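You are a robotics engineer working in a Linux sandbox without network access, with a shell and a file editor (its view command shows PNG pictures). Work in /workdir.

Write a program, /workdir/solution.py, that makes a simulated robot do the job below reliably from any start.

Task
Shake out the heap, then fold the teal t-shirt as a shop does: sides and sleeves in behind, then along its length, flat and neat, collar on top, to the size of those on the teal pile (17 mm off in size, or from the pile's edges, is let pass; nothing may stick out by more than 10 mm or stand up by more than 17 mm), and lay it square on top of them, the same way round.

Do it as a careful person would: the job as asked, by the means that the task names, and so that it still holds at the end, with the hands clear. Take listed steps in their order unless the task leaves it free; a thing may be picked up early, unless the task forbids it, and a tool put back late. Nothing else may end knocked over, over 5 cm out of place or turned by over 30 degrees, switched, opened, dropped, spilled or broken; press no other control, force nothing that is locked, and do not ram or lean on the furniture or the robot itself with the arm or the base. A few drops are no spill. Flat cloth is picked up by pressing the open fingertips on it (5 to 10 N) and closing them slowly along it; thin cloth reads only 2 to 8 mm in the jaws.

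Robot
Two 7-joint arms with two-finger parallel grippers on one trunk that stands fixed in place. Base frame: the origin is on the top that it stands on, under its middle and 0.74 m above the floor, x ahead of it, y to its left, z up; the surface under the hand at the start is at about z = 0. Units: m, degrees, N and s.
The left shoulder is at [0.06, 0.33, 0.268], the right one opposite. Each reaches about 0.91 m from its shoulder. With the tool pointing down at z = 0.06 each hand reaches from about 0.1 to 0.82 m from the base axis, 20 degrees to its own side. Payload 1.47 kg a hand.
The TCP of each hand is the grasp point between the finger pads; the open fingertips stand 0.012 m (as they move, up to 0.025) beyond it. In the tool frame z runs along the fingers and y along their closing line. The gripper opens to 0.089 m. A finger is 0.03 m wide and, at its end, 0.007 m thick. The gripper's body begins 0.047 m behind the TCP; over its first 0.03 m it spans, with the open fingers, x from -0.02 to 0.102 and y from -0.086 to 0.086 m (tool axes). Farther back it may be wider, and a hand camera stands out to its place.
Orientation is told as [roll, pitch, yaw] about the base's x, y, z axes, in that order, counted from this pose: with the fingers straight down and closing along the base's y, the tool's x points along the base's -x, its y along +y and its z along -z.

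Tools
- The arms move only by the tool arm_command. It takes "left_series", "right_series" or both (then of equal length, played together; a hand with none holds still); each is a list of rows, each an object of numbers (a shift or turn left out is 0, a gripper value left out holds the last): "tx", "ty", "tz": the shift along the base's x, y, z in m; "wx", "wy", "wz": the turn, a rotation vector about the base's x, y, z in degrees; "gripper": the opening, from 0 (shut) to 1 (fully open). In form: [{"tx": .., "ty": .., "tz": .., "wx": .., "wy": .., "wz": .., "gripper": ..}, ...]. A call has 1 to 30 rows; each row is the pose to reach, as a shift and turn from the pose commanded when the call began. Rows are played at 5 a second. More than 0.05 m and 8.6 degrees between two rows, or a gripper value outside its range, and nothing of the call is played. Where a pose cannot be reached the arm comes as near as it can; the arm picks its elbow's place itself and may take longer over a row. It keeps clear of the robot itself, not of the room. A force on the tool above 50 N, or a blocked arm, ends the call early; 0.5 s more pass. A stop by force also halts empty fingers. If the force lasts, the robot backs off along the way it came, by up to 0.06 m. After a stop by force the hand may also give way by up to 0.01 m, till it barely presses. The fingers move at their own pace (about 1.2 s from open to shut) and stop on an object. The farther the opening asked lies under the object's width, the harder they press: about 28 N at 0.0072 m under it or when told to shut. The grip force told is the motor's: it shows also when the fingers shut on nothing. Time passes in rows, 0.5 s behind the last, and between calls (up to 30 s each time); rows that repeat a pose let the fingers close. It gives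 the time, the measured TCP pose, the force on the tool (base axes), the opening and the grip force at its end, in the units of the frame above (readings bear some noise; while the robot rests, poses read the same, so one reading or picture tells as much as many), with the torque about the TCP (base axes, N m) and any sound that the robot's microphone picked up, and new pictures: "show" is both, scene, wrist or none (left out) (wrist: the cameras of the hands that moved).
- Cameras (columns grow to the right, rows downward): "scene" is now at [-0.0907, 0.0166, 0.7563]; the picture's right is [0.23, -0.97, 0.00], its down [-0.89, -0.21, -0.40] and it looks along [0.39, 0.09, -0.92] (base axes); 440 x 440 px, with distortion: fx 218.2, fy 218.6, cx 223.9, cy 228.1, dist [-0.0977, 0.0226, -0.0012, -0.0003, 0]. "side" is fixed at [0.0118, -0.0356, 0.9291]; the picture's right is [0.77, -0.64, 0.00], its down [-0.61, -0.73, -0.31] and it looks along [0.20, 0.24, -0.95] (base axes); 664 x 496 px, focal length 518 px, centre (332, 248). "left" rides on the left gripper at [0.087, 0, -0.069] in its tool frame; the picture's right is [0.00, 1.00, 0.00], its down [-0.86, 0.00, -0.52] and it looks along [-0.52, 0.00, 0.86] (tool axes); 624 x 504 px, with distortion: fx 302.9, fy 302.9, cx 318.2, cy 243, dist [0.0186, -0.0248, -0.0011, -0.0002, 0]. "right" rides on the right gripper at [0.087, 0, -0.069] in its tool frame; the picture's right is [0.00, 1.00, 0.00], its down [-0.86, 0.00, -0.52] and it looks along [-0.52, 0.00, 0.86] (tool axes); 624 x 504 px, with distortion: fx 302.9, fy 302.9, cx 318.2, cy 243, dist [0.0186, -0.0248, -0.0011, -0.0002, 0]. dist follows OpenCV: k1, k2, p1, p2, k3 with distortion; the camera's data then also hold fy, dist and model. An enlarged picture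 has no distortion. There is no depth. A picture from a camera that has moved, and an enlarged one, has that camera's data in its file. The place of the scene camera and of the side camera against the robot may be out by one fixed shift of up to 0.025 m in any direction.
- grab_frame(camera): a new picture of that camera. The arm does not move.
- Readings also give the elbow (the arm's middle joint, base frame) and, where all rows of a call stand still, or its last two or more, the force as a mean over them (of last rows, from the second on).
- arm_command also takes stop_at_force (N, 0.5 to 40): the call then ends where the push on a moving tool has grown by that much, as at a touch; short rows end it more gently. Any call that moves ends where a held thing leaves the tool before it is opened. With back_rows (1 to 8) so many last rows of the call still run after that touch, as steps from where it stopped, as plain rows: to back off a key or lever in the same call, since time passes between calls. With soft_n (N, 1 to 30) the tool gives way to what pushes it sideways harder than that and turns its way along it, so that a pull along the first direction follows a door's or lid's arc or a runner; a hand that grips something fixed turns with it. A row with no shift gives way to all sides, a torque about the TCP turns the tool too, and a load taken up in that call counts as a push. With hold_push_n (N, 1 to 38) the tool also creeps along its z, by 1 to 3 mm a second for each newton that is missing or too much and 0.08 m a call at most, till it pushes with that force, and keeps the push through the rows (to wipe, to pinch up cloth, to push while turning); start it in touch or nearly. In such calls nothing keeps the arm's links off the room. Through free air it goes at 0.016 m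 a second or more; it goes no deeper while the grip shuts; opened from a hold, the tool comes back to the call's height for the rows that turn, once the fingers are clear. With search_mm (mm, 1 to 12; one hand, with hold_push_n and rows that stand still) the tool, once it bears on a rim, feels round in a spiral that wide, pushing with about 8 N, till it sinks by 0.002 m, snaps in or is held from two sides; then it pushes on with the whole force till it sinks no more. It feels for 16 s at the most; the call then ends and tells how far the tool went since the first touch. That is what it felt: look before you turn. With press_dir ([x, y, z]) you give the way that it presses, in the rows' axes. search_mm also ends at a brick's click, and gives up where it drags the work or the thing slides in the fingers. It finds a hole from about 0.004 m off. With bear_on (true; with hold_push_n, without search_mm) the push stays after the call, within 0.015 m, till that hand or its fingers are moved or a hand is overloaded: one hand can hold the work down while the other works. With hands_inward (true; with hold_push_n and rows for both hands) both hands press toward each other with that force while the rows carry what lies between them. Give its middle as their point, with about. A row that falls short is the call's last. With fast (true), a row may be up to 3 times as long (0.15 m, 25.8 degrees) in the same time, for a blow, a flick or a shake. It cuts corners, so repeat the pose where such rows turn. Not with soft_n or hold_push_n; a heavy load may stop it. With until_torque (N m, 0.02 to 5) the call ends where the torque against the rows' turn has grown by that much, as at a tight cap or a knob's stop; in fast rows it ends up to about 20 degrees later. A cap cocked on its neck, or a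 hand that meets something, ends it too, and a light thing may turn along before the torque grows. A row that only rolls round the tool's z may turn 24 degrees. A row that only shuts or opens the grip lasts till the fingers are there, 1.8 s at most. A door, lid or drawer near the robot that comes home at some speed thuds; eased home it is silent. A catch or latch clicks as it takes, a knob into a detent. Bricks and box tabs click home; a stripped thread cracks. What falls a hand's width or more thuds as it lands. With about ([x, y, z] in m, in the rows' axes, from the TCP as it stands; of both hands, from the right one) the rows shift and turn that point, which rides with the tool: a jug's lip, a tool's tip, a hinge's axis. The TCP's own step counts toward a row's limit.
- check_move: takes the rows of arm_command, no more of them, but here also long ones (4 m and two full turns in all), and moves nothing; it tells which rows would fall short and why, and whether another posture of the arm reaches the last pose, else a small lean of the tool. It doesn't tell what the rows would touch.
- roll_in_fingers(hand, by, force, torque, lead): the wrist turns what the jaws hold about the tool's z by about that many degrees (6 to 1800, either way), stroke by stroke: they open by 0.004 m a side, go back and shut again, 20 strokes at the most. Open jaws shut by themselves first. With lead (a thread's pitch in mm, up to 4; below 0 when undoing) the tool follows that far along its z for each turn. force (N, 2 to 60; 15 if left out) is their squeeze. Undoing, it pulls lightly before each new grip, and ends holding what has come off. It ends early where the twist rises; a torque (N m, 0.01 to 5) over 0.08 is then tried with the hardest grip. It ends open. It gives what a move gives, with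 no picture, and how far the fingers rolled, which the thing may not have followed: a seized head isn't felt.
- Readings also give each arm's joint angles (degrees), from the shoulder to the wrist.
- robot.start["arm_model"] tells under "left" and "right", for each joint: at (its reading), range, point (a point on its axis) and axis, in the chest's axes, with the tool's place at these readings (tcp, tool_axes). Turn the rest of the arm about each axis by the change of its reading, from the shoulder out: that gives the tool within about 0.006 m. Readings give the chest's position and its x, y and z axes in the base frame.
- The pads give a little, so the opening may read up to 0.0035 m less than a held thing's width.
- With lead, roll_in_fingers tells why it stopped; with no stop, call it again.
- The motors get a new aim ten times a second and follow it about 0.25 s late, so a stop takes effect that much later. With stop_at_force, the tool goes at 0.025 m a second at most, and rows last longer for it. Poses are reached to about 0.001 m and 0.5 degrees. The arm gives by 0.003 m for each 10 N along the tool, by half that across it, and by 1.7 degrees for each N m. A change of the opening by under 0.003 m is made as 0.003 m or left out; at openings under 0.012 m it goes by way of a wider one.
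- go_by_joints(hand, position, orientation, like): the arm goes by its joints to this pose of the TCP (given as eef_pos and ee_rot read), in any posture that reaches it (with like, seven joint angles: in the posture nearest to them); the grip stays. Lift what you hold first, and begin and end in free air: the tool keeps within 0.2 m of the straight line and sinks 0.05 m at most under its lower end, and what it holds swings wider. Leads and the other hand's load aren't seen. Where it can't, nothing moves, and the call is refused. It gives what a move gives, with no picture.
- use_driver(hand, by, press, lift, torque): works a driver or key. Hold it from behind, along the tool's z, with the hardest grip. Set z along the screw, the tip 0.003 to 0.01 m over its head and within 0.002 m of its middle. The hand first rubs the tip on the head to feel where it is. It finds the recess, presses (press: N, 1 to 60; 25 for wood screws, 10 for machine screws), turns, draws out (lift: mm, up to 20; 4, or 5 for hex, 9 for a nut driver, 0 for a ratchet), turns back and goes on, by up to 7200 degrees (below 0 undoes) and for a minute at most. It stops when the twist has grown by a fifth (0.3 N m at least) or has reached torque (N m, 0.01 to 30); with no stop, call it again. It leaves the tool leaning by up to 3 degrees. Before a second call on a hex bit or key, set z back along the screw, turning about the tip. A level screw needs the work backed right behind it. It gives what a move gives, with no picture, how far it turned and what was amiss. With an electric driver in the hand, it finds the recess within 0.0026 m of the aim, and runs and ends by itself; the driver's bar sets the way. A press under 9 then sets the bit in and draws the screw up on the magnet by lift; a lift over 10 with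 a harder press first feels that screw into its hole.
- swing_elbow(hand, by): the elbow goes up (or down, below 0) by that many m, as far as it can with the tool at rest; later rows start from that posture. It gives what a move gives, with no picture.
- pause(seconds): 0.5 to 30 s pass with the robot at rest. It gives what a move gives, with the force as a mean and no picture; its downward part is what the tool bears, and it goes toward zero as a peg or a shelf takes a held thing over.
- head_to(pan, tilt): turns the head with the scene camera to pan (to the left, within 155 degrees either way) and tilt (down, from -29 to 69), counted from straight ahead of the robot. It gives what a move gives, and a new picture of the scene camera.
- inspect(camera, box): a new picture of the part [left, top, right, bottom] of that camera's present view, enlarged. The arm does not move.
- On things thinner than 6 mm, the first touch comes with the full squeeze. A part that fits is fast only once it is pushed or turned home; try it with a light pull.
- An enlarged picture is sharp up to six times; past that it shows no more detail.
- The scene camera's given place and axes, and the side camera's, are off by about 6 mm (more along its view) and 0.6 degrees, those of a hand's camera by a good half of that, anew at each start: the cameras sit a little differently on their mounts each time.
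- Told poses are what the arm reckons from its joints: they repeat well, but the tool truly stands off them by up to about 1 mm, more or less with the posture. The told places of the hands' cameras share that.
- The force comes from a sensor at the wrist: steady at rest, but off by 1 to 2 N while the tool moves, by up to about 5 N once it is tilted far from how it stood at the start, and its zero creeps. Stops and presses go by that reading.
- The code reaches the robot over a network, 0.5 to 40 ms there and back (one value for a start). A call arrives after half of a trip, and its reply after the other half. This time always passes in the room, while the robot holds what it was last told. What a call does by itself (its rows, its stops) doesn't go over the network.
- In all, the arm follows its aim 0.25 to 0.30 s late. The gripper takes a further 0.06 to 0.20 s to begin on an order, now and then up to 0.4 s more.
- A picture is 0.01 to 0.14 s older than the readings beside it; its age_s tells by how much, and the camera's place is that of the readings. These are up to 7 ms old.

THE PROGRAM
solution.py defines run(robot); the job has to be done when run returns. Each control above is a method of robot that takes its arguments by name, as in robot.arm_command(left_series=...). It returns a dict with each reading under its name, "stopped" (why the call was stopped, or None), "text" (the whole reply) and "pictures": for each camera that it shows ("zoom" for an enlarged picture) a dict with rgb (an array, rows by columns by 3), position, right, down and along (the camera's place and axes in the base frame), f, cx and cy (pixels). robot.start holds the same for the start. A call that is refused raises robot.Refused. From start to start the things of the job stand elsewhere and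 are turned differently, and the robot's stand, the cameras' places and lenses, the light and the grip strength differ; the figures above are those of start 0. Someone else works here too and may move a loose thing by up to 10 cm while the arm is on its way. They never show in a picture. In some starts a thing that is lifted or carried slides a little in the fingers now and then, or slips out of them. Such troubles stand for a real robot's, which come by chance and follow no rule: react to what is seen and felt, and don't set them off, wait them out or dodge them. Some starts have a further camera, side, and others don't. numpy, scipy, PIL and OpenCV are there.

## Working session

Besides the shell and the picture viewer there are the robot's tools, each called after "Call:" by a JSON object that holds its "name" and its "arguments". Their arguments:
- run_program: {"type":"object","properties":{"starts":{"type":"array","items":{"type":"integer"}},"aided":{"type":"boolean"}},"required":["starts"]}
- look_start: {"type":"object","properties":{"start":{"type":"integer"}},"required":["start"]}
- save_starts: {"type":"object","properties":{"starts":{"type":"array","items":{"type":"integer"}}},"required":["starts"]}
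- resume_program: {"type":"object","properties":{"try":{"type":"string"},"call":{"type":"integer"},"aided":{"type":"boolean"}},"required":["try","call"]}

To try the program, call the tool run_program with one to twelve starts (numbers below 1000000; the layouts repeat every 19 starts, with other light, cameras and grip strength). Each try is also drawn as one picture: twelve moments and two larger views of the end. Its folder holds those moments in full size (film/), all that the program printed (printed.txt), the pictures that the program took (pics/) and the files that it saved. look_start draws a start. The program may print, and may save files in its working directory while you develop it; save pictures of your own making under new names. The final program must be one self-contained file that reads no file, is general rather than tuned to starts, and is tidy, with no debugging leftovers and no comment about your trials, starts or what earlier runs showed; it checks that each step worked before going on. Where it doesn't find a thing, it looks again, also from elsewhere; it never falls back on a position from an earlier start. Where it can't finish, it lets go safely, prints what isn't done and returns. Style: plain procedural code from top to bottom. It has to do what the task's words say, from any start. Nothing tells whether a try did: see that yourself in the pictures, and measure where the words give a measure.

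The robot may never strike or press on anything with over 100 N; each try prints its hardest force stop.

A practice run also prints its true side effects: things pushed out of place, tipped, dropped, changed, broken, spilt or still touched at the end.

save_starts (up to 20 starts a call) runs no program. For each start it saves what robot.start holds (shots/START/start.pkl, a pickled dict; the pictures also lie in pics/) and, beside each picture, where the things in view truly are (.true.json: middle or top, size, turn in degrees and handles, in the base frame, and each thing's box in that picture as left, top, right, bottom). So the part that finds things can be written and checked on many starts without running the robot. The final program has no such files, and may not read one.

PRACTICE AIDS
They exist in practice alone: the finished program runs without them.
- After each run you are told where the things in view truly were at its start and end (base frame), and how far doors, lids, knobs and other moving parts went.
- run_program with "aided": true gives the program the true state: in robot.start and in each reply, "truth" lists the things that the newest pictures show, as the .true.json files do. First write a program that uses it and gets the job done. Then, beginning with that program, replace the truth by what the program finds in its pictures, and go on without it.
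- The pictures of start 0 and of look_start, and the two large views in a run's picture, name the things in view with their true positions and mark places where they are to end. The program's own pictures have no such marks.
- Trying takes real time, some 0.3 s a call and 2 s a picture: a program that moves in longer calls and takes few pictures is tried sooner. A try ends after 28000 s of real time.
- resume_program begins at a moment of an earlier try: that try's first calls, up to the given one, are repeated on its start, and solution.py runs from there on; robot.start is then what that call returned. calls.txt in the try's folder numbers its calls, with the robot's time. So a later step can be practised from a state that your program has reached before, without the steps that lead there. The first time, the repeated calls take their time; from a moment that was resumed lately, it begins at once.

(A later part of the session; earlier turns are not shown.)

```bash
cd /workdir && sed -n 780,1100p src/d_job.py
```

```text
    return max(options, key=lambda option: option[0])[1:]


def pile_pose():
    return S['pile']['centre'], angle(S['pile']['up'])


def poses_near(centre, heading, radius, cell, turns):
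    """Places on the table within the arms' reach, each with some headings."""
    places = grid(centre, radius, cell)
    places = places[(obstacles(places) > 0.04) & (np.min([norm(places - base) for base in BASE.values()], 0) < 0.6)]
    return np.repeat(places, len(turns), 0), heading + np.tile(turns, len(places))


def next_push(goals, headings, costs, shirt):
    """The hand and its stances for the first of one or two pushes that take the pile most surely to one of some goals, each with its cost."""
    start = centre, heading = pile_pose()
    risks = push_risks(start, goals, wrap(headings - heading), shirt) + costs
    places, turned = poses_near(centre, heading, 0.48, 0.03, np.arange(-60.0, 61.0, 15.0))
    first = push_risks(start, places, turned - heading, shirt)
    places, turned, first = places[first.min(0) < 1], turned[first.min(0) < 1], first[:, first.min(0) < 1]
    best = np.argsort(costs)[:60:3]
    second = np.min([push_risks((places, turned), goals[k], wrap(headings[k] - turned), shirt).min(0) + costs[k] for k in best], 0)
    risks = np.c_[risks, first + np.minimum(second, 0.04 + 0.1 * norm(places - goals[best[0]])) + 0.012]
    goals, turns = np.vstack([goals, places]), wrap(np.r_[headings, turned] - heading)
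    risks += 0.005 * norm(goals - centre) + 1e-5 * np.abs(turns) + (norm(goals - centre) < 0.015)
    for i, k in np.argwhere(risks < 1)[np.argsort(risks[risks < 1])][:600]:
        fingers = finger_places(shirt is NOWHERE)[i]
        room, h, way = pushing_way(fingers, goals[k], turns[k])
        if room > 0.002:
            log('push', h, 'room', round(room, 3), 'risk', round(risks[i, k], 4), 'via' * int(k >= len(costs)), np.round(goals[k], 3), round(heading + turns[k]),  #dbg
                'fingers', np.round(fingers.mean(0), 3), np.round(steering(fingers, start, goals[k], turns[k])), S['last']['time'])  #dbg
            S['plan'] = goals[k], heading + turns[k]  #dbg
            return h, way
    raise Halt('the pile cannot be pushed to where it has to go')


def astray(places, headings):
    """How far the pile is from where it lay, with a turn counted as a shift."""
    home, heading = S.get('home') or pile_pose()
    return np.hypot(norm(places - home), 0.0015 * wrap(headings - heading))


def homes(cell, step):
    """Places and headings at which the pile counts as lying where it lay, and their costs."""
    places, headings = poses_near(*(S.get('home') or pile_pose()), 0.02, cell, np.arange(-15.0, 15.1, step))
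    misses = astray(places, headings)
    return places[misses < 0.029], headings[misses < 0.029], 0.3 * misses[misses < 0.029]


def landings(fold, e, length):
    """Places and headings at which both hands can lay the shirt on the pile, and their costs, the way back included."""
    centre, heading = pile_pose()
    places, headings = poses_near(centre, angle(-e), 0.6, 0.025, np.arange(-75.0, 76.0, 15.0))
    reach = np.array([norm(places + k * length / 2 * unit(headings) - base) for k in (1, -1) for base in BASE.values()])
    fit = (reach.max(0) < 0.82) & (reach.min(0) > 0.17) & (sliding_rooms((places, headings), places, 0 * headings, fold + length / 2 * e)[:, 0] > 0.015)
    places, headings = places[fit], headings[fit]
    costs = np.min([np.minimum(push_risks((places, headings), goal, wrap(end - headings), NOWHERE).min(0), 0.025) + cost
                    for goal, end, cost in zip(*homes(0.02, 7.5))], 0) + 0.03 * norm(places - centre) + 5e-5 * np.abs(wrap(headings - heading))
    best = np.argsort(costs)[:250]
    for rough in (True, False):
        rooms = np.array([carrying_way(fold, e, length, places[k], unit(headings[k]), rough)[0] for k in best])
        best, rooms = best[rooms > 0.007], rooms[rooms > 0.007]
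        if not len(best):
            raise Halt('the pile cannot be brought within reach')
    return places[best], headings[best], costs[best] + 0.8 * np.maximum(0.02 - rooms, 0)


def shove(robot, h, way, felt):
    """Follows a pushing way. Over so many of its first stances the hand goes slowly, and eases off where it meets more than a light thing."""
    travel(robot, {h: raised(way[0], 0.11), OTHER[h]: resting(OTHER[h])}, FULL)
    S['seen'] = None
    glide(robot, {h: raised(way[0], 0.05)})
    forward, k = unit(angle(way[1, :2] - way[0, :2]) + way[:, 3] - way[0, 3]), 0
    for _ in range(4):
        try:
            past_slips(robot, *[{h: V, 'step': 0.02} for V in way[k:max(felt, k + 1)]], stop_at_force=10.0)
            past_slips(robot, *[{h: V} for V in way[max(felt, k + 1):]], step=0.03)
            break
        except Halt:
            if S['aim'][h][2] > way[0, 2] + 0.005:
                break
            way, k = raised(way, 0.0005), min(norm(way[:, :2] - S['aim'][h][:2]).argmin() + 1, len(way) - 1)
            glide(robot, {h: S['aim'][h] - np.r_[0.005 * forward[k], 0, 0, 0, 0]})
    clear = S['aim'][h] - np.r_[0.015 * forward[norm(way[:, :2] - S['aim'][h][:2]).argmin()], 0, 0, 0, 0]
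    past_slips(robot, {h: clear}, {h: raised(clear, 0.11)})


def push_pile(robot, h, way):
    """Pushes the pile. With the shirt on top it goes briskly, or the shirt would creep."""
    S.setdefault('home', pile_pose())
    S['pushed'] = True
    shove(robot, h, way, 2 if S['piled'] else len(way))
    S['pile']['centre'] = S['aim'][h][:2] + 0.145 * normed(S['aim'][h][4:])


def fetch_pile(robot):
    """Brings the pile within reach of both hands, if it is not."""
    _, o = see_shirt(robot, 'packet', z=0.012)
    fold, e, length, width = packet(o, S['e'])
    log('packet', round(length, 3), round(width, 3), 'fill', round(area(o) / length / width, 3), round(angle(e), 1))  #dbg
    if not -0.026 < length - S['pile']['length'] < 0.016 or not -0.026 < width - S['pile']['width'] < 0.022:
        raise Spoilt('the folded shirt is not of the pile\'s size')
    S['packet'], goals = (fold, e, length), None
    for _ in range(6):
        find_pile(robot, [S['pile']['centre']])
        if carrying_way(fold, e, length, S['pile']['centre'], S['pile']['up'])[0] > 0.004:
            return gauge_pile(robot)
        goals = goals or landings(fold, e, length)
        push_pile(robot, *next_push(*goals, fold + length / 2 * e))
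    raise Halt('the pile does not come within reach')


def carry(robot):
    """Lifts the folded shirt by its fold and lays it on the pile, collar first, which turns it face up."""
    fold, e, length = S['packet']
    room, ways = carrying_way(fold, e, length, S['pile']['centre'], S['pile']['up'])
    log('carry', round(room, 3), {h: (np.round(V[0], 3).tolist(), np.round(V[-1], 3).tolist()) for h, V in ways.items()})  #dbg
    if room < -0.003:
        raise Halt('the pile is out of reach')
    legs = [dict(zip(ways, pair)) for pair in zip(*ways.values())]
    pinch(robot, legs[0], {h: e for h in HANDS}, P['cgap'], push=P['cpush'], least=0.0045)
    S['piled'] = True
    glide(robot, *legs[1:-len(LAY)], step=0.035, turn=7.0)
    past_slips(robot, *legs[-len(LAY):-1], step=0.03)
    tell('down')  #dbg
    past_slips(robot, dict(legs[-2], gap=0.03, rows=4), dict(legs[-1], rows=3), {h: raised(V, HOVER) for h, V in legs[-1].items()})


def put_back(robot):
    """Pushes the pile back to where it lay, if it has been moved."""
    for pushes in range(6):
        if S['pushed']:
            size = find_pile(robot, [S['pile']['centre']])
            if S['piled'] and max(size[key] - S['pile'][key] for key in ('length', 'width')) > 0.05:
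                raise Spoilt('the shirt has slid on the pile')
        log('astray', round(astray(*pile_pose()), 3), np.round(pile_pose()[0] - S.get('home', pile_pose())[0], 3), round(wrap(pile_pose()[1] - S.get('home', pile_pose())[1])))  #dbg
        if astray(*pile_pose()) < (0.036 if pushes < 3 else 0.044):
            return
        push_pile(robot, *next_push(*homes(0.01, 5.0), NOWHERE))
    raise Halt('the pile is not back in its place')


def on_top(way):
    """The hand and its stances for following a way over the folded shirt, leaning as little as may be."""
    room, ways = share_out([way], spins=[(0.0, 90.0)], leans=STEADY_LEAN)
    if room < 0:
        raise Halt('the pile is out of reach')
    return next(iter(ways.items()))


def bumps(G, H, limit):
    """The places where cloth stands higher than a limit, the highest first."""
    H, spots = H.copy(), []
    while H.max() > limit and len(spots) < 9:
        spots.append(G[np.unravel_index(H.argmax(), H.shape)])
        H[norm(G - spots[-1]) < 0.04] = 0
    return np.array(spots)


def pat(robot, points, z, along):
    """Presses the cloth down at these places, as deep as takes a light push at the first."""
    h, spots = on_top(np.array([[*p, z, along, 0, 0] for p in points]))
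    travel(robot, {h: raised(spots[0], 0.07), OTHER[h]: resting(OTHER[h])}, P['pat_gap'])
    S['seen'] = None
    press(robot, {h: spots[0]}, P['pat_push'], 2.5)
    spots[:, 2] = S['aim'][h][2]
    legs = [leg for V in spots for leg in ({h: raised(V, 0.065)}, {h: raised(V, 0.02)}, {h: V, 'rows': 2}, {h: raised(V, 0.065)})]
    past_slips(robot, *legs[3:])


EDGES = np.array([180, 90, -90, 0])       # from the collar's direction: the fold, the two sides and the collar
RIM_UNSEEN = 0.012       # heights are not told this near to the cloth's outline


def beyond_pile(points):
    """How far places lie beyond each of the pile's four edges."""
    pile = S['pile']
    return (points - pile['centre']) @ unit(angle(pile['up']) + EDGES).T - np.array([pile[key] for key in ('length', 'width', 'width', 'length')]) / 2


def teal_on_pile(pics, G):
    """The outline of the pile and what lies on it."""
    found = patches(opened(np.all([sample(pic, tealness(pic), G, S['pile']['top'] + 0.02) > 0.06 for pic in pics], 0), 5), G)
    if not found:
        raise Spoilt('the pile is not where it lay')
    return found[0]


def see_laid(robot):
    """The outline of the shirt on the pile, how far each of its points lies beyond the pile's four edges, and its heights over the pile."""
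    pile = S['pile']
    pics, G, H = relief(robot, pile['view'], pile['centre'], pile['top'], pile['top'] + 0.07, 'piled')
    o = teal_on_pile(pics, G)
    H = blur(H - pile['top'], 5) * ~grown(~filled(o, G), 25)
    outline(pics[0], G, H)  #dbg
    if np.sum(H > 0.016) < 15000:
        raise Spoilt('the shirt does not lie on the pile')
    log('laid: over', np.round(beyond_pile(o).max(0), 3), 'top', round(H.max(), 3), S['last']['time'])  #dbg
    measure(robot)  #dbg
    return o, beyond_pile(o), G, H


def tuck(robot, o, over):
    """Pushes the cloth in where it hangs over. It springs back, so the shut fingers go well past the pile's edge."""
    worst, outs = over.max(1), unit(angle(S['pile']['up']) + EDGES[over.argmax(1)])
    for _ in range(3):
        k = worst.argmax()
        if worst[k] < 0.007:
            break
        spot = o[k] + ((o[norm(o - o[k]) < 0.035].mean(0) - o[k]) @ left_of(outs[k])) * left_of(outs[k])
        h, way = on_top(np.array([[*(spot + far * outs[k]), S['pile']['top'] + 0.016, angle(outs[k]) + 90, 0, 0] for far in (0.03, -min(2.0 * worst[k], 0.035))]))
        log('tuck', h, round(worst[k], 3), np.round(way[1], 3).tolist())  #dbg
        travel(robot, {h: raised(way[0], 0.07), OTHER[h]: resting(OTHER[h])}, 0.006)
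        past_slips(robot, {h: way[0]}, {h: way[1], 'step': 0.012}, {h: way[1], 'rows': 2}, {h: way[0], 'step': 0.025}, {h: raised(way[0], 0.07)})
        worst[norm(o - o[k]) < 0.06] = 0


def neaten(robot):
    """Pushes in what hangs over the pile, except for the collar, and pats the shirt flat; then makes sure that it lies square."""
    pats = tucks = 0
    o, over, G, H = see_laid(robot)
    loose = (over.max(0) > 0.006) & (EDGES != 0)
    while over.max() < 0.035:
        if tucks < 2 and (over * loose).max() > 0.009:
            tuck(robot, o, over * loose)
            tucks += 1
        elif pats < 3 and H.max() > (0.042 if pats else 0.038):
            pat(robot, bumps(G, H, 0.036), S['pile']['top'] + 0.02, angle(S['pile']['up']))
            pats += 1
        else:
            break
        o, over, G, H = see_laid(robot)
    short = -beyond_pile(G[H > 0.008]).max(0) - RIM_UNSEEN
    log('short', np.round(short, 3))  #dbg
    if over.max() > 0.016 or short.max() > 0.019 or H.max() > 0.048:
        raise Spoilt('the shirt does not lie square and flat on the pile')


def take_off(robot):
    """Takes what lies on the pile back to the work place."""
    pile = S['pile']
    pics, G, H = relief(robot, viewpoint(ring(pile['centre'], 0.16), 0.4, sway=0.035), pile['centre'], 0.0, pile['top'] + 0.1, 'piled')
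    cloth = (blur(H - pile['top'], 5) > 0.012) & ~grown(~filled(teal_on_pile(pics, G), G), 41)
    if cloth.sum() > 1500:
        spot = G[np.unravel_index(blur(cloth, 20).argmax(), cloth.shape)]
        h, way = on_top(np.array([[*spot, pile['top'] + 0.018, angle(pile['up']), 0, 0]]))
        pinch(robot, {h: way[0]}, {h: normed(pile['centre'] - spot)}, 0.04, push=6.0)
        lay_aside(robot, h)
    S['piled'], S['pushed'] = False, True


def make_room(robot):
    """Undoes what an earlier attempt has done to the pile, and chooses the work place."""
    if S['piled']:
        take_off(robot)
    put_back(robot)
    S['place'] = work_place()


def holds(h):
    return opening(h) > 0.001 and S['last'][h + '_grasp_force'] > 10


def let_go(robot):
    """Sets down what the hands hold, opens them and takes them to rest. Tells whether the shirt had been lifted."""
    take_reading(S['last'], HANDS)
    aloft = [h for h in HANDS if holds(h) and S['aim'][h][2] > 0.12]
    for attempt in range(5):
        try:
            if aloft and attempt == 0:
                lay_aside(robot, aloft[0])
            if aloft and attempt == 1:
                past_slips(robot, {h: raised(S['aim'][h], 0.1 - S['aim'][h][2]) for h in aloft})
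            grip(robot, HANDS, 0.04)
            past_slips(robot, {h: raised(V, np.clip(0.12 - V[2], 0.004, 0.07)) for h, V in S['aim'].items()})
            travel(robot, {h: resting(h) for h in HANDS}, FULL)
            break
        except (Halt, robot.Refused):
            take_reading(S['last'], HANDS)
    S['seen'] = None
    return bool(aloft)


STEPS = (survey, make_room, spread, lay_by_hem, check_open, fold_first_side, fold_second_side, fold_length, fetch_pile, carry, neaten, put_back)
SETBACKS = 16


def work(robot):
    S.clear()
    S.update(aim={}, model=robot.start['arm_model'], chest=robot.start['chest position'], edges=[], seen=None, drift=dict.fromkeys(HANDS, 0.0),
             fit=dict.fromkeys(HANDS, 0.0), mount={}, likely=[], pile={}, piled=False, pushed=False)
    take_reading(robot.start, HANDS)
    halts, unreadable = (Halt, robot.Refused), (ValueError, IndexError, cv2.error)
    k, failed = 0, []
    while k < len(STEPS) and len(failed) < P.get('tries', SETBACKS) and failed[-3:] != [put_back] * 3:
        try:
            log('==', STEPS[k].__name__, S['last']['time'])  #dbg
            trouble(robot, STEPS[k], len(failed))  #dbg
            STEPS[k](robot)
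            k += 1
        except (Spoilt, *halts, *unreadable) as why:
            log('!!', type(why).__name__, str(why)[:80], traceback.format_exc() * isinstance(why, unreadable))  #dbg
            print(f'{STEPS[k].__name__}: {why}')
            failed.append(STEPS[k])
            stuck = failed[-3:] == [STEPS[k]] * 3 and STEPS[k] is not put_back
            if let_go(robot) or stuck or not isinstance(why, halts):
                k = min(k, STEPS.index(make_room))
            elif STEPS[k] is carry:
                k += 1 if S['piled'] else -1
    if k < len(STEPS):
        print('Not done:', ', '.join(step.__name__.replace('_', ' ') for step in STEPS[k:]))
        try:
            if 'home' in S and STEPS[k] is not put_back:
                put_back(robot)
        except (Spoilt, *halts, *unreadable):
            print('The pile is not back in its place.')
    let_go(robot)
    measure(robot, True)  #dbg
```

```bash
cd /workdir && cat src/a_body.py src/b_motion.py | cut -c1-220 | head -c 29000
```

```text
import itertools

import cv2
import numpy as np
from scipy.spatial.transform import Rotation as Rot

HANDS = ('left', 'right')
OTHER = {'left': 'right', 'right': 'left'}
BASE = {'left': np.array([0.06, 0.33]), 'right': np.array([0.06, -0.33])}
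SHOULDER_Z = 0.268
DOWN = np.diag([-1.0, 1.0, -1.0])
FULL = 0.089
SHELF_Z, SHELF_DEPTH = 0.70, 0.24       # room left along the wall behind the table for what hangs on it
S = {}


# ---------------------------------------------------------------- geometry
# A "stance" of a hand is [x, y, z, cam, tilt_x, tilt_y]: the lowest edge of the shut fingertips, the
# direction of its camera side and the way and angle that its fingertips lean (degrees).

def unit(a):
    return np.stack([np.cos(np.radians(a)), np.sin(np.radians(a))], -1)


def angle(v):
    v = np.asarray(v)
    return np.degrees(np.arctan2(v[..., 1], v[..., 0]))


def wrap(a):
    return (a + 180.0) % 360.0 - 180.0


def norm(v):
    return np.linalg.norm(v, axis=-1)


def normed(v):
    return v / np.maximum(norm(v), 1e-9)[..., None]


def left_of(v):
    return np.stack([-v[..., 1], v[..., 0]], -1)


def dot(a, b):
    return np.sum(a * b, -1)


def middle(o):
    return (o.max(0) + o.min(0)) / 2


def ring(centre, radius):
    return centre + radius * unit(np.arange(0.0, 360.0, 30.0))


def stance(h, xy, z, cam=None, tilt=(0.0, 0.0)):
    az = angle(np.asarray(xy)[:2] - BASE[h])
    return np.array([xy[0], xy[1], z, az if cam is None else az + wrap(cam - az), tilt[0], tilt[1]])


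def raised(V, dz):
    return V + np.array([0, 0, dz, 0, 0, 0])


def tip_offset(R):
    edge = np.clip(6 * R[..., 2, :2], -1, 1) * [0.015, 0.007]
    return 0.0245 * R[..., 2] - edge[..., :1] * R[..., 0] - edge[..., 1:] * R[..., 1]


def tool_pose(V):
    """TCP place and tool axes of stances."""
    V = np.asarray(V, float)
    flat = V.reshape(-1, 6)
    zero = np.zeros(len(flat))
    swing = Rot.from_rotvec(np.stack([flat[:, 5], -flat[:, 4], zero], 1), degrees=True)
    twist = Rot.from_rotvec(np.stack([zero, zero, flat[:, 3] + 180], 1), degrees=True)
    R = ((swing * twist).as_matrix() @ DOWN).reshape(V.shape[:-1] + (3, 3))
    return V[..., :3] - tip_offset(R), R


def stance_of(h, p, R):
    tilt = normed(R[:2, 2]) * np.degrees(np.arccos(np.clip(-R[2, 2], -1, 1)))
    swing = Rot.from_rotvec([tilt[1], -tilt[0], 0], degrees=True).as_matrix()
    tips = p + tip_offset(R)
    return stance(h, tips, tips[2], angle((swing.T @ R)[:, 0]), tilt)


# ---------------------------------------------------------------- room for the arms
HAND_BALLS = np.array([[0, 0, 0], [0, 0.035, -0.06], [0, -0.035, -0.06], [0.085, 0, -0.08],
                       [0, 0, -0.11], [0, 0, -0.175], [0, 0, -0.24]])
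RADII = np.array([0.02, 0.035, 0.035, 0.032, 0.048, 0.045, 0.05,
                  0.06, 0.05, 0.05, 0.06, 0.08, 0.07, 0.07, 0.09, 0.07, 0.065])
SPACING = RADII[:, None] + RADII
SPACING[5:9, 12:] += 0.015       # the robot keeps a wrist farther from the other arm's shoulder than the balls do
SPACING = np.maximum(SPACING, SPACING.T)


def limbs(h, V):
    """Balls that cover the arm with its elbow on top, and how far (m) its joints stay from their limits."""
    p, R = tool_pose(V)
    z = R[..., 2]
    shoulder = np.r_[BASE[h], SHOULDER_Z]
    flange = p - 0.247 * z
    fore = normed((flange - shoulder) * [1, 1, 0]) + [0, 0, 0.3]
    for _ in range(6):
        side = normed(fore - dot(fore, z)[..., None] * z)
        wrist = flange - 0.076 * side
        out = normed((wrist - shoulder) * [1, 1, 0])
        W = dot(wrist - shoulder, out) + 1j * (wrist[..., 2] - SHOULDER_Z)
        D = np.abs(W)
        E = 0.2977 * W / D * np.exp(1j * np.arccos(np.clip((D * D - 0.0347) / (0.5954 * D), -1, 1)))
        f = (W - E) / np.abs(W - E) * np.exp(-0.2225j)
        fore = f.real[..., None] * out + f.imag[..., None] * [0, 0, 1]
    arm = np.stack([W, W - 0.09 * f, W - 0.18 * f, W - 0.27 * f, E, 0.68 * E, 0.36 * E, 0 * E, 0 * E - 0.11j, 0 * E - 0.21j], -1)
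    arm = shoulder + arm.real[..., None] * out[..., None, :] + arm.imag[..., None] * [0, 0, 1]
    hand = p[..., None, :] + np.einsum('...ij,kj->...ki', R, HAND_BALLS)
    bend = np.degrees(np.arccos(np.clip(dot(fore, z), -1, 1)))
    roll = np.degrees(np.arccos(np.clip(dot(side, R[..., 0]), -1, 1)))
    up = normed([0, 0, 1] - fore[..., 2:] * fore)
    twist = np.degrees(np.arccos(np.clip(-dot(normed(z - dot(z, fore)[..., None] * fore), up), -1, 1)))
    joints = np.minimum.reduce([0.645 - D, (D - 0.175) / 1.5, (W.real - 0.07) / 2, (bend - 8) / 400, (160 - roll) / 800, (95 - twist) / 600])
    return np.concatenate([hand, arm], -2), joints


def room_around(P):
    """Least room (m) that an arm's balls leave to the walls, the shelf, the mast and the arm itself."""
    gaps = np.hypot(P[..., 0] - np.clip(P[..., 0], -0.08, np.where(P[..., 2] < 0.2, 0.05, 0.0)), P[..., 1]) - 0.035
    for normal, offset, wall in S['edges']:
        if wall:
            a = offset + 0.01 - P[..., :2] @ normal
            shelf = np.hypot(np.maximum(a - SHELF_DEPTH, 0), np.maximum(SHELF_Z - P[..., 2], 0))
            gaps = np.minimum.reduce([gaps, a, shelf if wall == 'back' else a])
    gaps[..., 1:7] = np.minimum(gaps[..., 1:7], P[..., 1:7, 2] + 0.02)
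    own = norm(P[..., :7, None, :] - P[..., None, 14:, :]) - RADII[:7, None] - RADII[14:]
    return np.minimum((gaps - RADII)[..., :12].min(-1), own.min((-1, -2)) + 0.015)


def slack(h, V):
    """Least room (m) that stances leave, to the joints' limits and around the arm."""
    P, joints = limbs(h, V)
    return np.minimum(room_around(P), joints)


def apart(L, R):
    """Least distance between the two arms, from their balls."""
    L, R = L.astype(np.float32), R.astype(np.float32)
    d2 = dot(L, L)[..., :, None] + dot(R, R)[..., None, :] - 2 * L @ np.swapaxes(R, -1, -2)
    return (np.sqrt(np.maximum(d2, 0)) - SPACING).min((-1, -2))


ENOUGH = 0.025
HOVER = 0.06
NO_SPINS = (0.0,), (0.0,)
# Leans of a hand about its closing line, at the beginning and the end of a path.
ANY_LEAN = [(a, b) for a in range(-40, 51, 10) for b in range(-40, 51, 10) if abs(a - b) <= 50]
STEADY_LEAN = [(a, a) for a in range(-40, 41, 5)]
SLOW_LEAN = [(a, a + b) for a in range(-40, 41, 5) for b in (0, 15, -15, 30, -30) if abs(a + b) <= 50]


def with_hover(V):
    return np.concatenate([V, raised(V[..., [0, -1], :], HOVER)], -2)


def postures(h, way, keep, spins=(0.0,), leans=ANY_LEAN):
    """The best ways for a hand to follow a path of stances, leaning about its closing line, either side forward, turned by one of the spins."""
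    az = angle(way[:, :2] - BASE[h])
    spin, flip, a, b = np.array([(s, f, a, b) for s in spins for f in (0.0, 180.0) for a, b in leans if a == b or len(way) > 1]).T
    V = np.tile(way, (len(spin), 1, 1))
    V[..., 3] += (az[0] + wrap(way[0, 3] + spin + flip - az[0]) - way[0, 3])[:, None]
    V[..., 4:] += np.linspace(a, b, len(way)).T[..., None] * unit(V[..., 3])
    costs = (np.abs(a) + np.abs(b) + (1 if leans is ANY_LEAN else 4) * np.abs(a - b) + 2 * np.abs(spin)) * 6e-5 + np.abs(V[..., 3] - az).max(1) * 2e-5
    costs += 0.03 * max(norm(way[:, :2] - BASE[h]).max() - 0.45, 0)
    room = np.minimum(slack(h, with_hover(V)).min(1), ENOUGH)
    order = np.argsort(costs - room)
    rank = np.where(flip[order] > 0, np.cumsum(flip[order] > 0), np.cumsum(flip[order] == 0))
    best = order[rank <= keep]
    return V[best], room[best], costs[best]


def share_out(ways, keep=40, spins=NO_SPINS, orders=(HANDS, HANDS[::-1]), leans=ANY_LEAN):
    """Gives one or two paths to the hands. Returns the room that this leaves and each hand's stances, in the paths' order."""
    found = []
    for order in orders:
        sets = {h: postures(h, way, keep, spin, leans) for h, way, spin in zip(order, ways, spins)}
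        if len(ways) == 1:
            V, room, cost = sets[order[0]]
            found.append((room[0] - cost[0], room[0], {order[0]: V[0]}))
            continue
        (VL, room_l, cost_l), (VR, room_r, cost_r) = sets['left'], sets['right']
        room = np.minimum(room_l[:, None], room_r)
        if room.max() > -0.03:
            L, R = limbs('left', with_hover(VL))[0], limbs('right', with_hover(VR))[0]
            room = np.minimum(room, apart(L[:, None], R[None]).min(-1))
        else:
            room = room - 0.2
        score = room - cost_l[:, None] - cost_r
        i, j = np.unravel_index(score.argmax(), score.shape)
        found.append((score[i, j], room[i, j], {h: VL[i] if h == 'left' else VR[j] for h in order}))
    return max(found, key=lambda f: f[0])[1:]


def room_along(legs):
    """Least room that both arms have on straight ways through these legs."""
    ways = {h: np.concatenate([np.linspace(a[h], b[h], 6) for a, b in zip(legs, legs[1:])]) for h in HANDS}
    return min(min(slack(h, ways[h]).min() for h in HANDS), apart(*(limbs(h, ways[h])[0] for h in HANDS)).min())


# ---------------------------------------------------------------- moving
class Halt(Exception):
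    """A move or a grasp did not come off; the step may be tried again."""


class Slip(Halt):
    """The cloth left a hand on the way; holds the legs that were still to go."""

    def __str__(self):
        return 'the cloth left a hand'


class Spoilt(Exception):
    """The shirt does not lie as a step needs it; it has to be shaken out anew."""


def measured(h):
    r = S['last']
    return np.array(r[h + '_eef_pos']), Rot.from_euler('xyz', r[h + '_ee_rot'], degrees=True).as_matrix() @ DOWN


def take_reading(reply, hands=()):
    """Keeps a reply; the named hands are from now on taken to be aimed where they stand."""
    S['last'] = reply
    for h in hands:
        S['aim'][h] = stance_of(h, *measured(h))
    return reply


def force(h):
    return np.array(S['last'][h + '_wrist_force'])


def opening(h):
    return S['last'][h + '_finger_gap']


def forward(h, q):
    """TCP place, tool axes and the joints' points and axes at these joint angles."""
    model = S['model'][h]
    turns = Rot.from_rotvec(normed(np.array(model['axis'])) * np.subtract(q, model['at'])[:, None], degrees=True).as_matrix()
    R, t, points, axes = np.eye(3), np.array(S['chest']), [], []
    for a, p, turn in zip(model['axis'], model['point'], turns):
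        points.append(R @ p + t)
        axes.append(R @ a)
        t, R = t + R @ (p - turn @ p), R @ turn
    return R @ np.array(model['tcp']) + t, R @ np.array(model['tool_axes']).T, np.array(points), np.array(axes)


def joint_step(h, q, p, R, free=slice(None)):
    """The least change of the free joints that takes the tool toward a pose."""
    t, Q, points, axes = forward(h, q)
    miss = np.r_[p - t, 0.3 * Rot.from_matrix(R @ Q.T).as_rotvec()]
    J = np.r_[np.cross(axes, t - points).T, 0.3 * axes.T][:, free]
    change = np.degrees(J.T @ np.linalg.solve(J @ J.T + 2e-5 * np.eye(6), miss))
    return change * min(1.0, 20.0 / max(np.abs(change).max(), 1e-9))


def upright_posture(h, V):
    """Joint angles for a stance, with the elbow on top."""
    p, R = tool_pose(V)
    sign = -1.0 if h == 'left' else 1.0
    az = angle((p - 0.2 * R[:, 2])[:2] - BASE[h])
    q = np.array([sign * az, 10.0, 0.0, 110.0, 0.0, 60.0, sign * wrap(az - V[3])])
    free = [0, 1, 3, 4, 5, 6]
    for _ in range(40):
        q[free] += joint_step(h, q, p, R, free)
    return wrap(q)


def jump(robot, h, V):
    """Goes by joints to a stance, in the posture with the elbow on top."""
    p, R = tool_pose(V)
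    rpy = Rot.from_matrix(R @ DOWN.T).as_euler('xyz', degrees=True)
    reply = take_reading(robot.go_by_joints(hand=h, position=p.tolist(), orientation=rpy.tolist(), like=upright_posture(h, V).tolist()))
    remark(reply)  #dbg
    S['aim'][h] = V
    if reply['stopped']:
        take_reading(reply, [h])
        raise Halt('an arm was stopped')


def centre_elbow(robot, h):
    """Brings an elbow back on top: by the joints where the hand may sway as much as that takes, else by a swing."""
    V = S['aim'][h]
    sway = max(min(0.25 * V[2], slack(h, V)), 0.003) if opening(h) > 0.012 else 0.004
    for swung in (False, True):
        halfway = (np.array(S['last'][h + '_joint angles']) + upright_posture(h, V)) / 2
        if V[2] > 0.04 and norm(forward(h, halfway)[0] - tool_pose(V)[0]) < sway:
            try:
                return jump(robot, h, V)
            except robot.Refused as why:  #dbg
                log('      refused', why)  #dbg
            except robot.Refused:
                pass
        if not swung:
            take_reading(robot.swing_elbow(hand=h, by=0.15))


def foreseen(h, way):
    """The balls that cover an arm as it follows stances: with the elbow on top, and as it drifts from its present posture."""
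    q = np.array(S['last'][h + '_joint angles'])
    way = np.vstack([S['aim'][h], way])
    on_top = limbs(h, way)[0]
    P = on_top.copy()
    for k, V in enumerate(way):
        for pose in zip(*tool_pose(np.linspace(way[max(k - 1, 0)], V, 4)[1:])):
            q += joint_step(h, q, *pose)
        _, _, points, axes = forward(h, q)
        fore = axes[4] * np.sign(axes[4] @ (points[4] - points[3]))
        P[k, 7:11] = points[4] - np.outer([0, 0.09, 0.18, 0.27], fore)
        P[k, 11:14] = points[1] + np.outer([1, 0.68, 0.36], points[3] - points[1])
    return on_top, P


def mind_elbows(robot, rows):
    """Brings elbows back on top that are about to drift too near to something. Returns how many rows can then be played."""
    count = len(next(iter(rows.values())))
    centred = []
    while True:
        balls = {h: foreseen(h, rows.get(h, np.zeros((0, 6)))) for h in HANDS}
        safe, rooms = {}, []
        for h in HANDS:
            drift = norm(balls[h][0][:, 11] - balls[h][1][:, 11])
            planned, room = (np.minimum(room_around(P), apart(P, balls[OTHER[h]][1])) for P in balls[h])
            S['drift'][h] = drift[0] if h in centred else min(S['drift'][h], drift[0])
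            bad = drift > S['drift'][h] + np.where(room < np.minimum(planned - 0.008, 0.02), 0.012, 0.11 if h in rows else 1.0)
            safe[h] = min(int(np.argmax(np.r_[bad[1:], True])), count) if len(bad) > 1 else count
            rooms += [room] * (h in rows)
            if h in centred or safe[h] < 2 and safe[h] < count: log('      elbow', h, S['last']['time'], np.round(drift[:3], 3), np.round(room[:3], 3))  #dbg
        due = [h for h in HANDS if safe[h] < min(2, count) and h not in centred]
        if not due:
            size = min(max(min(safe.values()), 2), count)
            if min(room[1:size + 1].min() for room in rooms) < 0.002: log('      tight', S['last']['time'], [np.round(room[[0, room[:size + 1].argmin()]], 3) for room in rooms])  #dbg
            if any(room[1:size + 1].min() < min(room[0] - 0.002, -0.018) for room in rooms):
                raise Halt('the way is not free')
            return size
        centre_elbow(robot, due[0])
        centred.append(due[0])


def play(robot, rows, gaps, **options):
    """Plays rows of stances (hand -> array) with their openings (hand -> list)."""
    count, k = len(next(iter(rows.values()))), 0
    while k < count:
        size = 30 if 'fast' in options else mind_elbows(robot, {h: V[k:k + 30] for h, V in rows.items()})
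        part = {h: V[k:k + size] for h, V in rows.items()}
        series = {}
        for h, V in part.items():
            p0, R0 = tool_pose(S['aim'][h])
            p, R = tool_pose(V)
            steps = np.c_[p - p0, Rot.from_matrix(R @ R0.T).as_rotvec(degrees=True)]
            series[h + '_series'] = [dict(zip(('tx', 'ty', 'tz', 'wx', 'wy', 'wz'), map(float, s))) for s in steps]
            for row, gap in zip(series[h + '_series'], gaps[h][k:]):
                if gap is not None:
                    row['gripper'] = min(float(gap) / FULL, 1.0)
        reply = take_reading(robot.arm_command(**series, **options))
        remark(reply)  #dbg
        if reply['stopped'] or 'out of reach' in reply['text']:
            take_reading(reply, rows)
            if 'left the tool' not in str(reply['stopped']):
                raise Halt('an arm was stopped')
            k += int(sum(norm(V[:, :3] - S['aim'][h][:3]) + np.abs(wrap(V[:, 3] - S['aim'][h][3])) / 200 for h, V in part.items()).argmin())
            for h, V in rows.items():
                S['aim'][h][3] = V[k, 3] + wrap(S['aim'][h][3] - V[k, 3])
            raise Slip([dict({h: V[i] for h, V in rows.items()}, gap=next(iter(gaps.values()))[i]) for i in range(k, count)])
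        for h, V in part.items():
            S['aim'][h] = np.array(V[-1])
        k += size


def glide(robot, *legs, step=0.045, turn=8.0, **options):
    """Goes through legs (hand -> stance). A leg may also give 'gap', its own 'step' and its least 'rows'."""
    hands = [h for h in HANDS if any(h in leg for leg in legs)]
    now = {h: S['aim'][h] for h in hands}
    rows, gaps = {h: [] for h in hands}, {h: [] for h in hands}
    for leg in legs:
        count = leg.get('rows', 1)
        for h in hands:
            p, R = tool_pose(np.linspace(now[h], leg.get(h, now[h]), 5))
            turned = np.degrees(Rot.from_matrix(R[1:] @ np.swapaxes(R[:-1], 1, 2)).magnitude())
            count = max(count, 4 * norm(np.diff(p, axis=0)).max() / leg.get('step', step), 4 * turned.max() / turn)
        count = int(np.ceil(count))
        for h in hands:
            rows[h] += list(np.linspace(now[h], leg.get(h, now[h]), count + 1)[1:])
            gaps[h] += [leg.get('gap') if h in leg else None] * count
            now[h] = rows[h][-1]
    play(robot, {h: np.array(V) for h, V in rows.items()}, gaps, **options)


def past_slips(robot, *legs, **options):
    """Goes through legs, and goes on where the robot stops because cloth left a hand."""
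    while legs:
        try:
            legs = glide(robot, *legs, **options)
        except Slip as slip:
            legs = slip.args[0][1:]


def grip(robot, hands, gap):
    take_reading(robot.arm_command(**{h + '_series': [{'gripper': gap / FULL}] for h in hands}))


def round_base(h, A, B, f):
    """Stances between two others, on a curve round the arm's base."""
    ends = []
    for V in (A, B):
        az, out = angle(V[:2] - BASE[h]), normed(V[:2] - BASE[h])
        ends.append([norm(V[:2] - BASE[h]), az, V[2], wrap(V[3] - az), V[4:] @ out, V[4:] @ left_of(out)])
    r, az, z, cam, ahead, aside = (np.array(ends[0]) + np.outer(f, np.subtract(ends[1], ends[0]))).T
    out = unit(az)
    V = np.c_[BASE[h] + r[:, None] * out, z, az + cam, ahead[:, None] * out + aside[:, None] * left_of(out)]
    V[:, 3] += A[3] - (ends[0][1] + ends[0][3])
    return V


def resting(h):
    out = unit(30.0 if h == 'left' else -3.0)
    return stance(h, BASE[h] + 0.36 * out, 0.2, tilt=5 * out)


def slack_alone(h, V):
    """Least room (m) that stances leave while the other arm rests."""
    P, joints = limbs(h, V)
    return np.minimum.reduce([room_around(P), joints, apart(P, limbs(OTHER[h], resting(OTHER[h]))[0])])


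def travel(robot, goals, gap=None):
    """Takes empty hands through free air to stances. The other hand, unless it is shut, makes way if it has to."""
    start = dict(S['aim'])
    goals = {h: V for h, V in goals.items() if np.abs(V - start[h]).max() > 1e-6} or goals
    f = np.linspace(0, 1, 7)[1:]
    rest = {h: resting(h) for h in HANDS}
    plans = []
    for aside in ({}, rest) if len(goals) == 1 else ({},):
        end = {**start, **aside, **goals}
        lifted = {h: raised(V, max(HOVER - V[2], 0)) if end[h] is not V else V for h, V in start.items()}
        plans.append([lifted, end])
        for h in HANDS:
            o = OTHER[h]
            plans.append([lifted, {h: end[h], o: lifted[o]}, end])
            plans.append([lifted, {h: rest[h], o: end[o]}, end])
            plans.append([lifted, {h: rest[h], o: lifted[o]}, {h: rest[h], o: end[o]}, end])
    shut = [h for h in HANDS if h not in goals and opening(h) < 0.012]
    best = None
    for plan in [plan for plan in plans if all(leg[h] is start[h] for leg in plan for h in shut)]:
        ways = {h: np.concatenate([round_base(h, a[h], b[h], f) for a, b in zip(plan, plan[1:])]) for h in HANDS}
        between = apart(*(limbs(h, ways[h])[0] for h in HANDS))
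        room = np.minimum.reduce([slack(h, ways[h]) for h in HANDS] + [between])
        length = np.maximum(*(norm(np.diff(ways[h][:, :3], axis=0)) for h in HANDS)).sum()
        score = min(room.min(), ENOUGH) + 0.3 * min(room[-1], ENOUGH) + 0.1 * min(between[1:-2].min(), 0.08) - 0.005 * length - 0.001 * len(plan)
        if best is None or score > best[0]:
            best = score, plan, ways, room.min()
    _, plan, ways, room = best
    if room < 0.005: log('   travel room', round(room, 3), len(plan))  #dbg
    if room < min(room_along([start, start]), 0.0) - 0.01:
        raise Halt('there is no free way')
    moving = [h for h in HANDS if np.abs(ways[h] - start[h]).max() > 1e-6] or list(goals)
    marks = {h: np.vstack([plan[0][h], ways[h]])[::2] for h in moving}
    for h in moving:
        marks[h][:, 3] = np.unwrap(marks[h][:, 3], period=360)
    legs = [dict({h: marks[h][i] for h in moving}, gap=gap if i else None) for i in range(len(marks[moving[0]]))]
    glide(robot, *legs[all(plan[0][h][2] == start[h][2] for h in moving):], step=0.049, turn=8.4)
    for h in moving:
        V = S['aim'][h]
        S['aim'][h] = stance(h, V, V[2], V[3], V[4:])


def through(marks, spacing=0.04):
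    """Places along the straight lines through some marks."""
    marks = np.array(marks, float)
    return np.vstack([marks[0]] + [np.linspace(a, b, int(norm(b - a) / spacing) + 2)[1:] for a, b in zip(marks, marks[1:])])


def free_way(h, points, cam=None):
    """Stances at these places that lean toward or away from the arm's base as little and as evenly as leaves it room."""
    leans = np.arange(-40, 71, 2.0)
    V = np.array([[stance(h, p, p[2], cam)] * len(leans) for p in points])
    V[..., 4:] = leans[:, None] * normed(V[..., :2] - BASE[h])
    wrist = norm(limbs(h, V)[0][..., 7, :2] - BASE[h])
    costs = np.abs(leans) * 2e-4 + 2 * np.maximum(ENOUGH - slack(h, V), 0) + 0.6 * np.maximum(0.15 - wrist, 0)
    change = 3e-4 * np.maximum(np.abs(leans[:, None] - leans) - 6, 0) ** 2
    for k in range(1, len(V)):
        costs[k] += (costs[k - 1] + change).min(1)
    best = [costs[-1].argmin()]
    for k in range(len(V) - 2, -1, -1):
        best.insert(0, (costs[k] + change[best[0]]).argmin())
    return V[np.arange(len(V)), best]


CAMERA = np.array([0.087, 0, -0.069])
CAMERA_AXES = np.array([[0, 1, 0], [-0.856, 0, -0.517], [-0.517, 0, 0.856]])


def clear_of_fingers(u, v):
    """How far directions in a hand camera's view lie from its open fingers and from the picture's borders."""
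    u = np.abs(u)
    past = np.maximum.reduce([0.13 - v, np.minimum(0.68 - v, 0.32 - u), 0.7 * (u - 0.42 - v)])
    return np.minimum.reduce([past, 1.0 - u, v + 0.78])


def viewpoint(points, height, hands=HANDS, sway=0.0):
    """A hand and a stance from which its camera, at a height, has a free view of these places, also when shifted sideways by sway."""
    hull = cv2.convexHull(points.astype(np.float32))[:, 0]
    hull = np.linspace(hull, np.roll(hull, 1, 0), 4)[1:].transpose(1, 0, 2).reshape(-1, 2)[::len(hull) // 12 + 1]
    target, half = middle(points), np.ptp(points, axis=0).mean() / 2
    lean, turn, aim = np.array(list(itertools.product(np.arange(-12.0, 46.0, 6.0), np.arange(-120.0, 121.0, 15.0), (-28, -23, -18, -13)))).T
    options = []
    for h in hands:
        cam = angle(target - BASE[h]) + turn
        ahead = np.tan(np.radians(lean + aim))
        V = np.c_[np.zeros((len(lean), 3)), cam, lean[:, None] * unit(cam)]
        p, R = tool_pose(V)
        eye = np.c_[target - (ahead * height)[:, None] * unit(cam), np.full(len(lean), height)]
        V[:, :3] = eye - R @ CAMERA - p
        rays = (np.c_[hull, np.zeros(len(hull))] - eye[:, None]) @ R @ CAMERA_AXES.T
        framed = clear_of_fingers(rays[..., 0] / rays[..., 2], rays[..., 1] / rays[..., 2]).min(1)
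        balls = limbs(h, V)[0]
        down = np.clip(1 - balls[:, 12:, 2:] / height, 0, 1)
        sight = norm(balls[:, 12:, :2] - eye[:, None, :2] - down * (target - eye[:, None, :2])) - RADII[12:] - down[..., 0] * half
        other = limbs(OTHER[h], resting(OTHER[h]) if len(hands) == 2 else S['aim'][OTHER[h]])[0]
        room = np.minimum.reduce([slack(h, V), norm(balls[:, 7, :2] - BASE[h]) - 0.13 - sway, apart(balls, other) - 0.01]) - 0.5 * sway
        effort = np.maximum(norm(V[:, :3] - S['aim'][h][:3]) / 0.25, np.abs(wrap(S['aim'][h][3] - angle(S['aim'][h][:2] - BASE[h])) - turn) / 42)
        score = (np.minimum(room, ENOUGH) + 0.3 * np.minimum(sight.min(1), 0) + 0.3 * np.minimum(framed - 0.05, 0)
                 - 0.02 * np.abs(ahead) - 3e-5 * np.abs(turn) - 0.002 * effort)
        options.append((score.max(), h, V[score.argmax()]))
    _, h, V = max(options, key=lambda option: option[0])
    return h, stance(h, V, V[2], V[3], V[4:])


# ---------------------------------------------------------------- taking and letting go of cloth
def press(robot, spots, push, tolerance=1.7):
    """Comes down from above on stances and corrects their height till each hand bears with this force."""
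    zero = {h: force(h)[2] for h in spots}
    aim = dict(spots)
    glide(robot, {h: raised(V, 0.014) for h, V in aim.items()}, dict(aim, rows=2))
    for _ in range(4):
        felt = {h: force(h)[2] - zero[h] for h in spots}
        log('   press', {h[0]: (round(float(felt[h]), 1), round(float(aim[h][2]), 4)) for h in spots})  #dbg
        if all(abs(f - push) < tolerance for f in felt.values()):
            break
        aim = {h: raised(aim[h], np.clip((f - push) * 0.00055, -0.004, 0.006) - (0.001 if f < 0.7 else 0)) for h, f in felt.items()}
        glide(robot, dict(aim, rows=2))


def pinch(robot, spots, inward, gap, push=7.0, least=0.0014):
    """Presses the open fingertips on the cloth at stances and shuts them; a hand that misses tries farther inward."""
    travel(robot, {h: raised(V, HOVER) for h, V in spots.items()}, gap)
    S['seen'] = None
    for _ in range(3):
        press(robot, spots, push)
        grip(robot, spots, 0.0)
        tell('pinched', list(spots))  #dbg
        spots = {h: V + np.r_[0.004 * inward[h], 0, 0, 0, 0] for h, V in spots.items() if opening(h) < least}
        if not spots:
            return
        gap, push = gap + 0.008, push + 1.0
        glide(robot, dict({h: raised(S['aim'][h], 0.006) for h in spots}, gap=0.012, rows=2),
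              dict({h: raised(V, 0.03) for h, V in spots.items()}, gap=gap, rows=3))
    raise Halt('the fingers did not get hold of the cloth')
```

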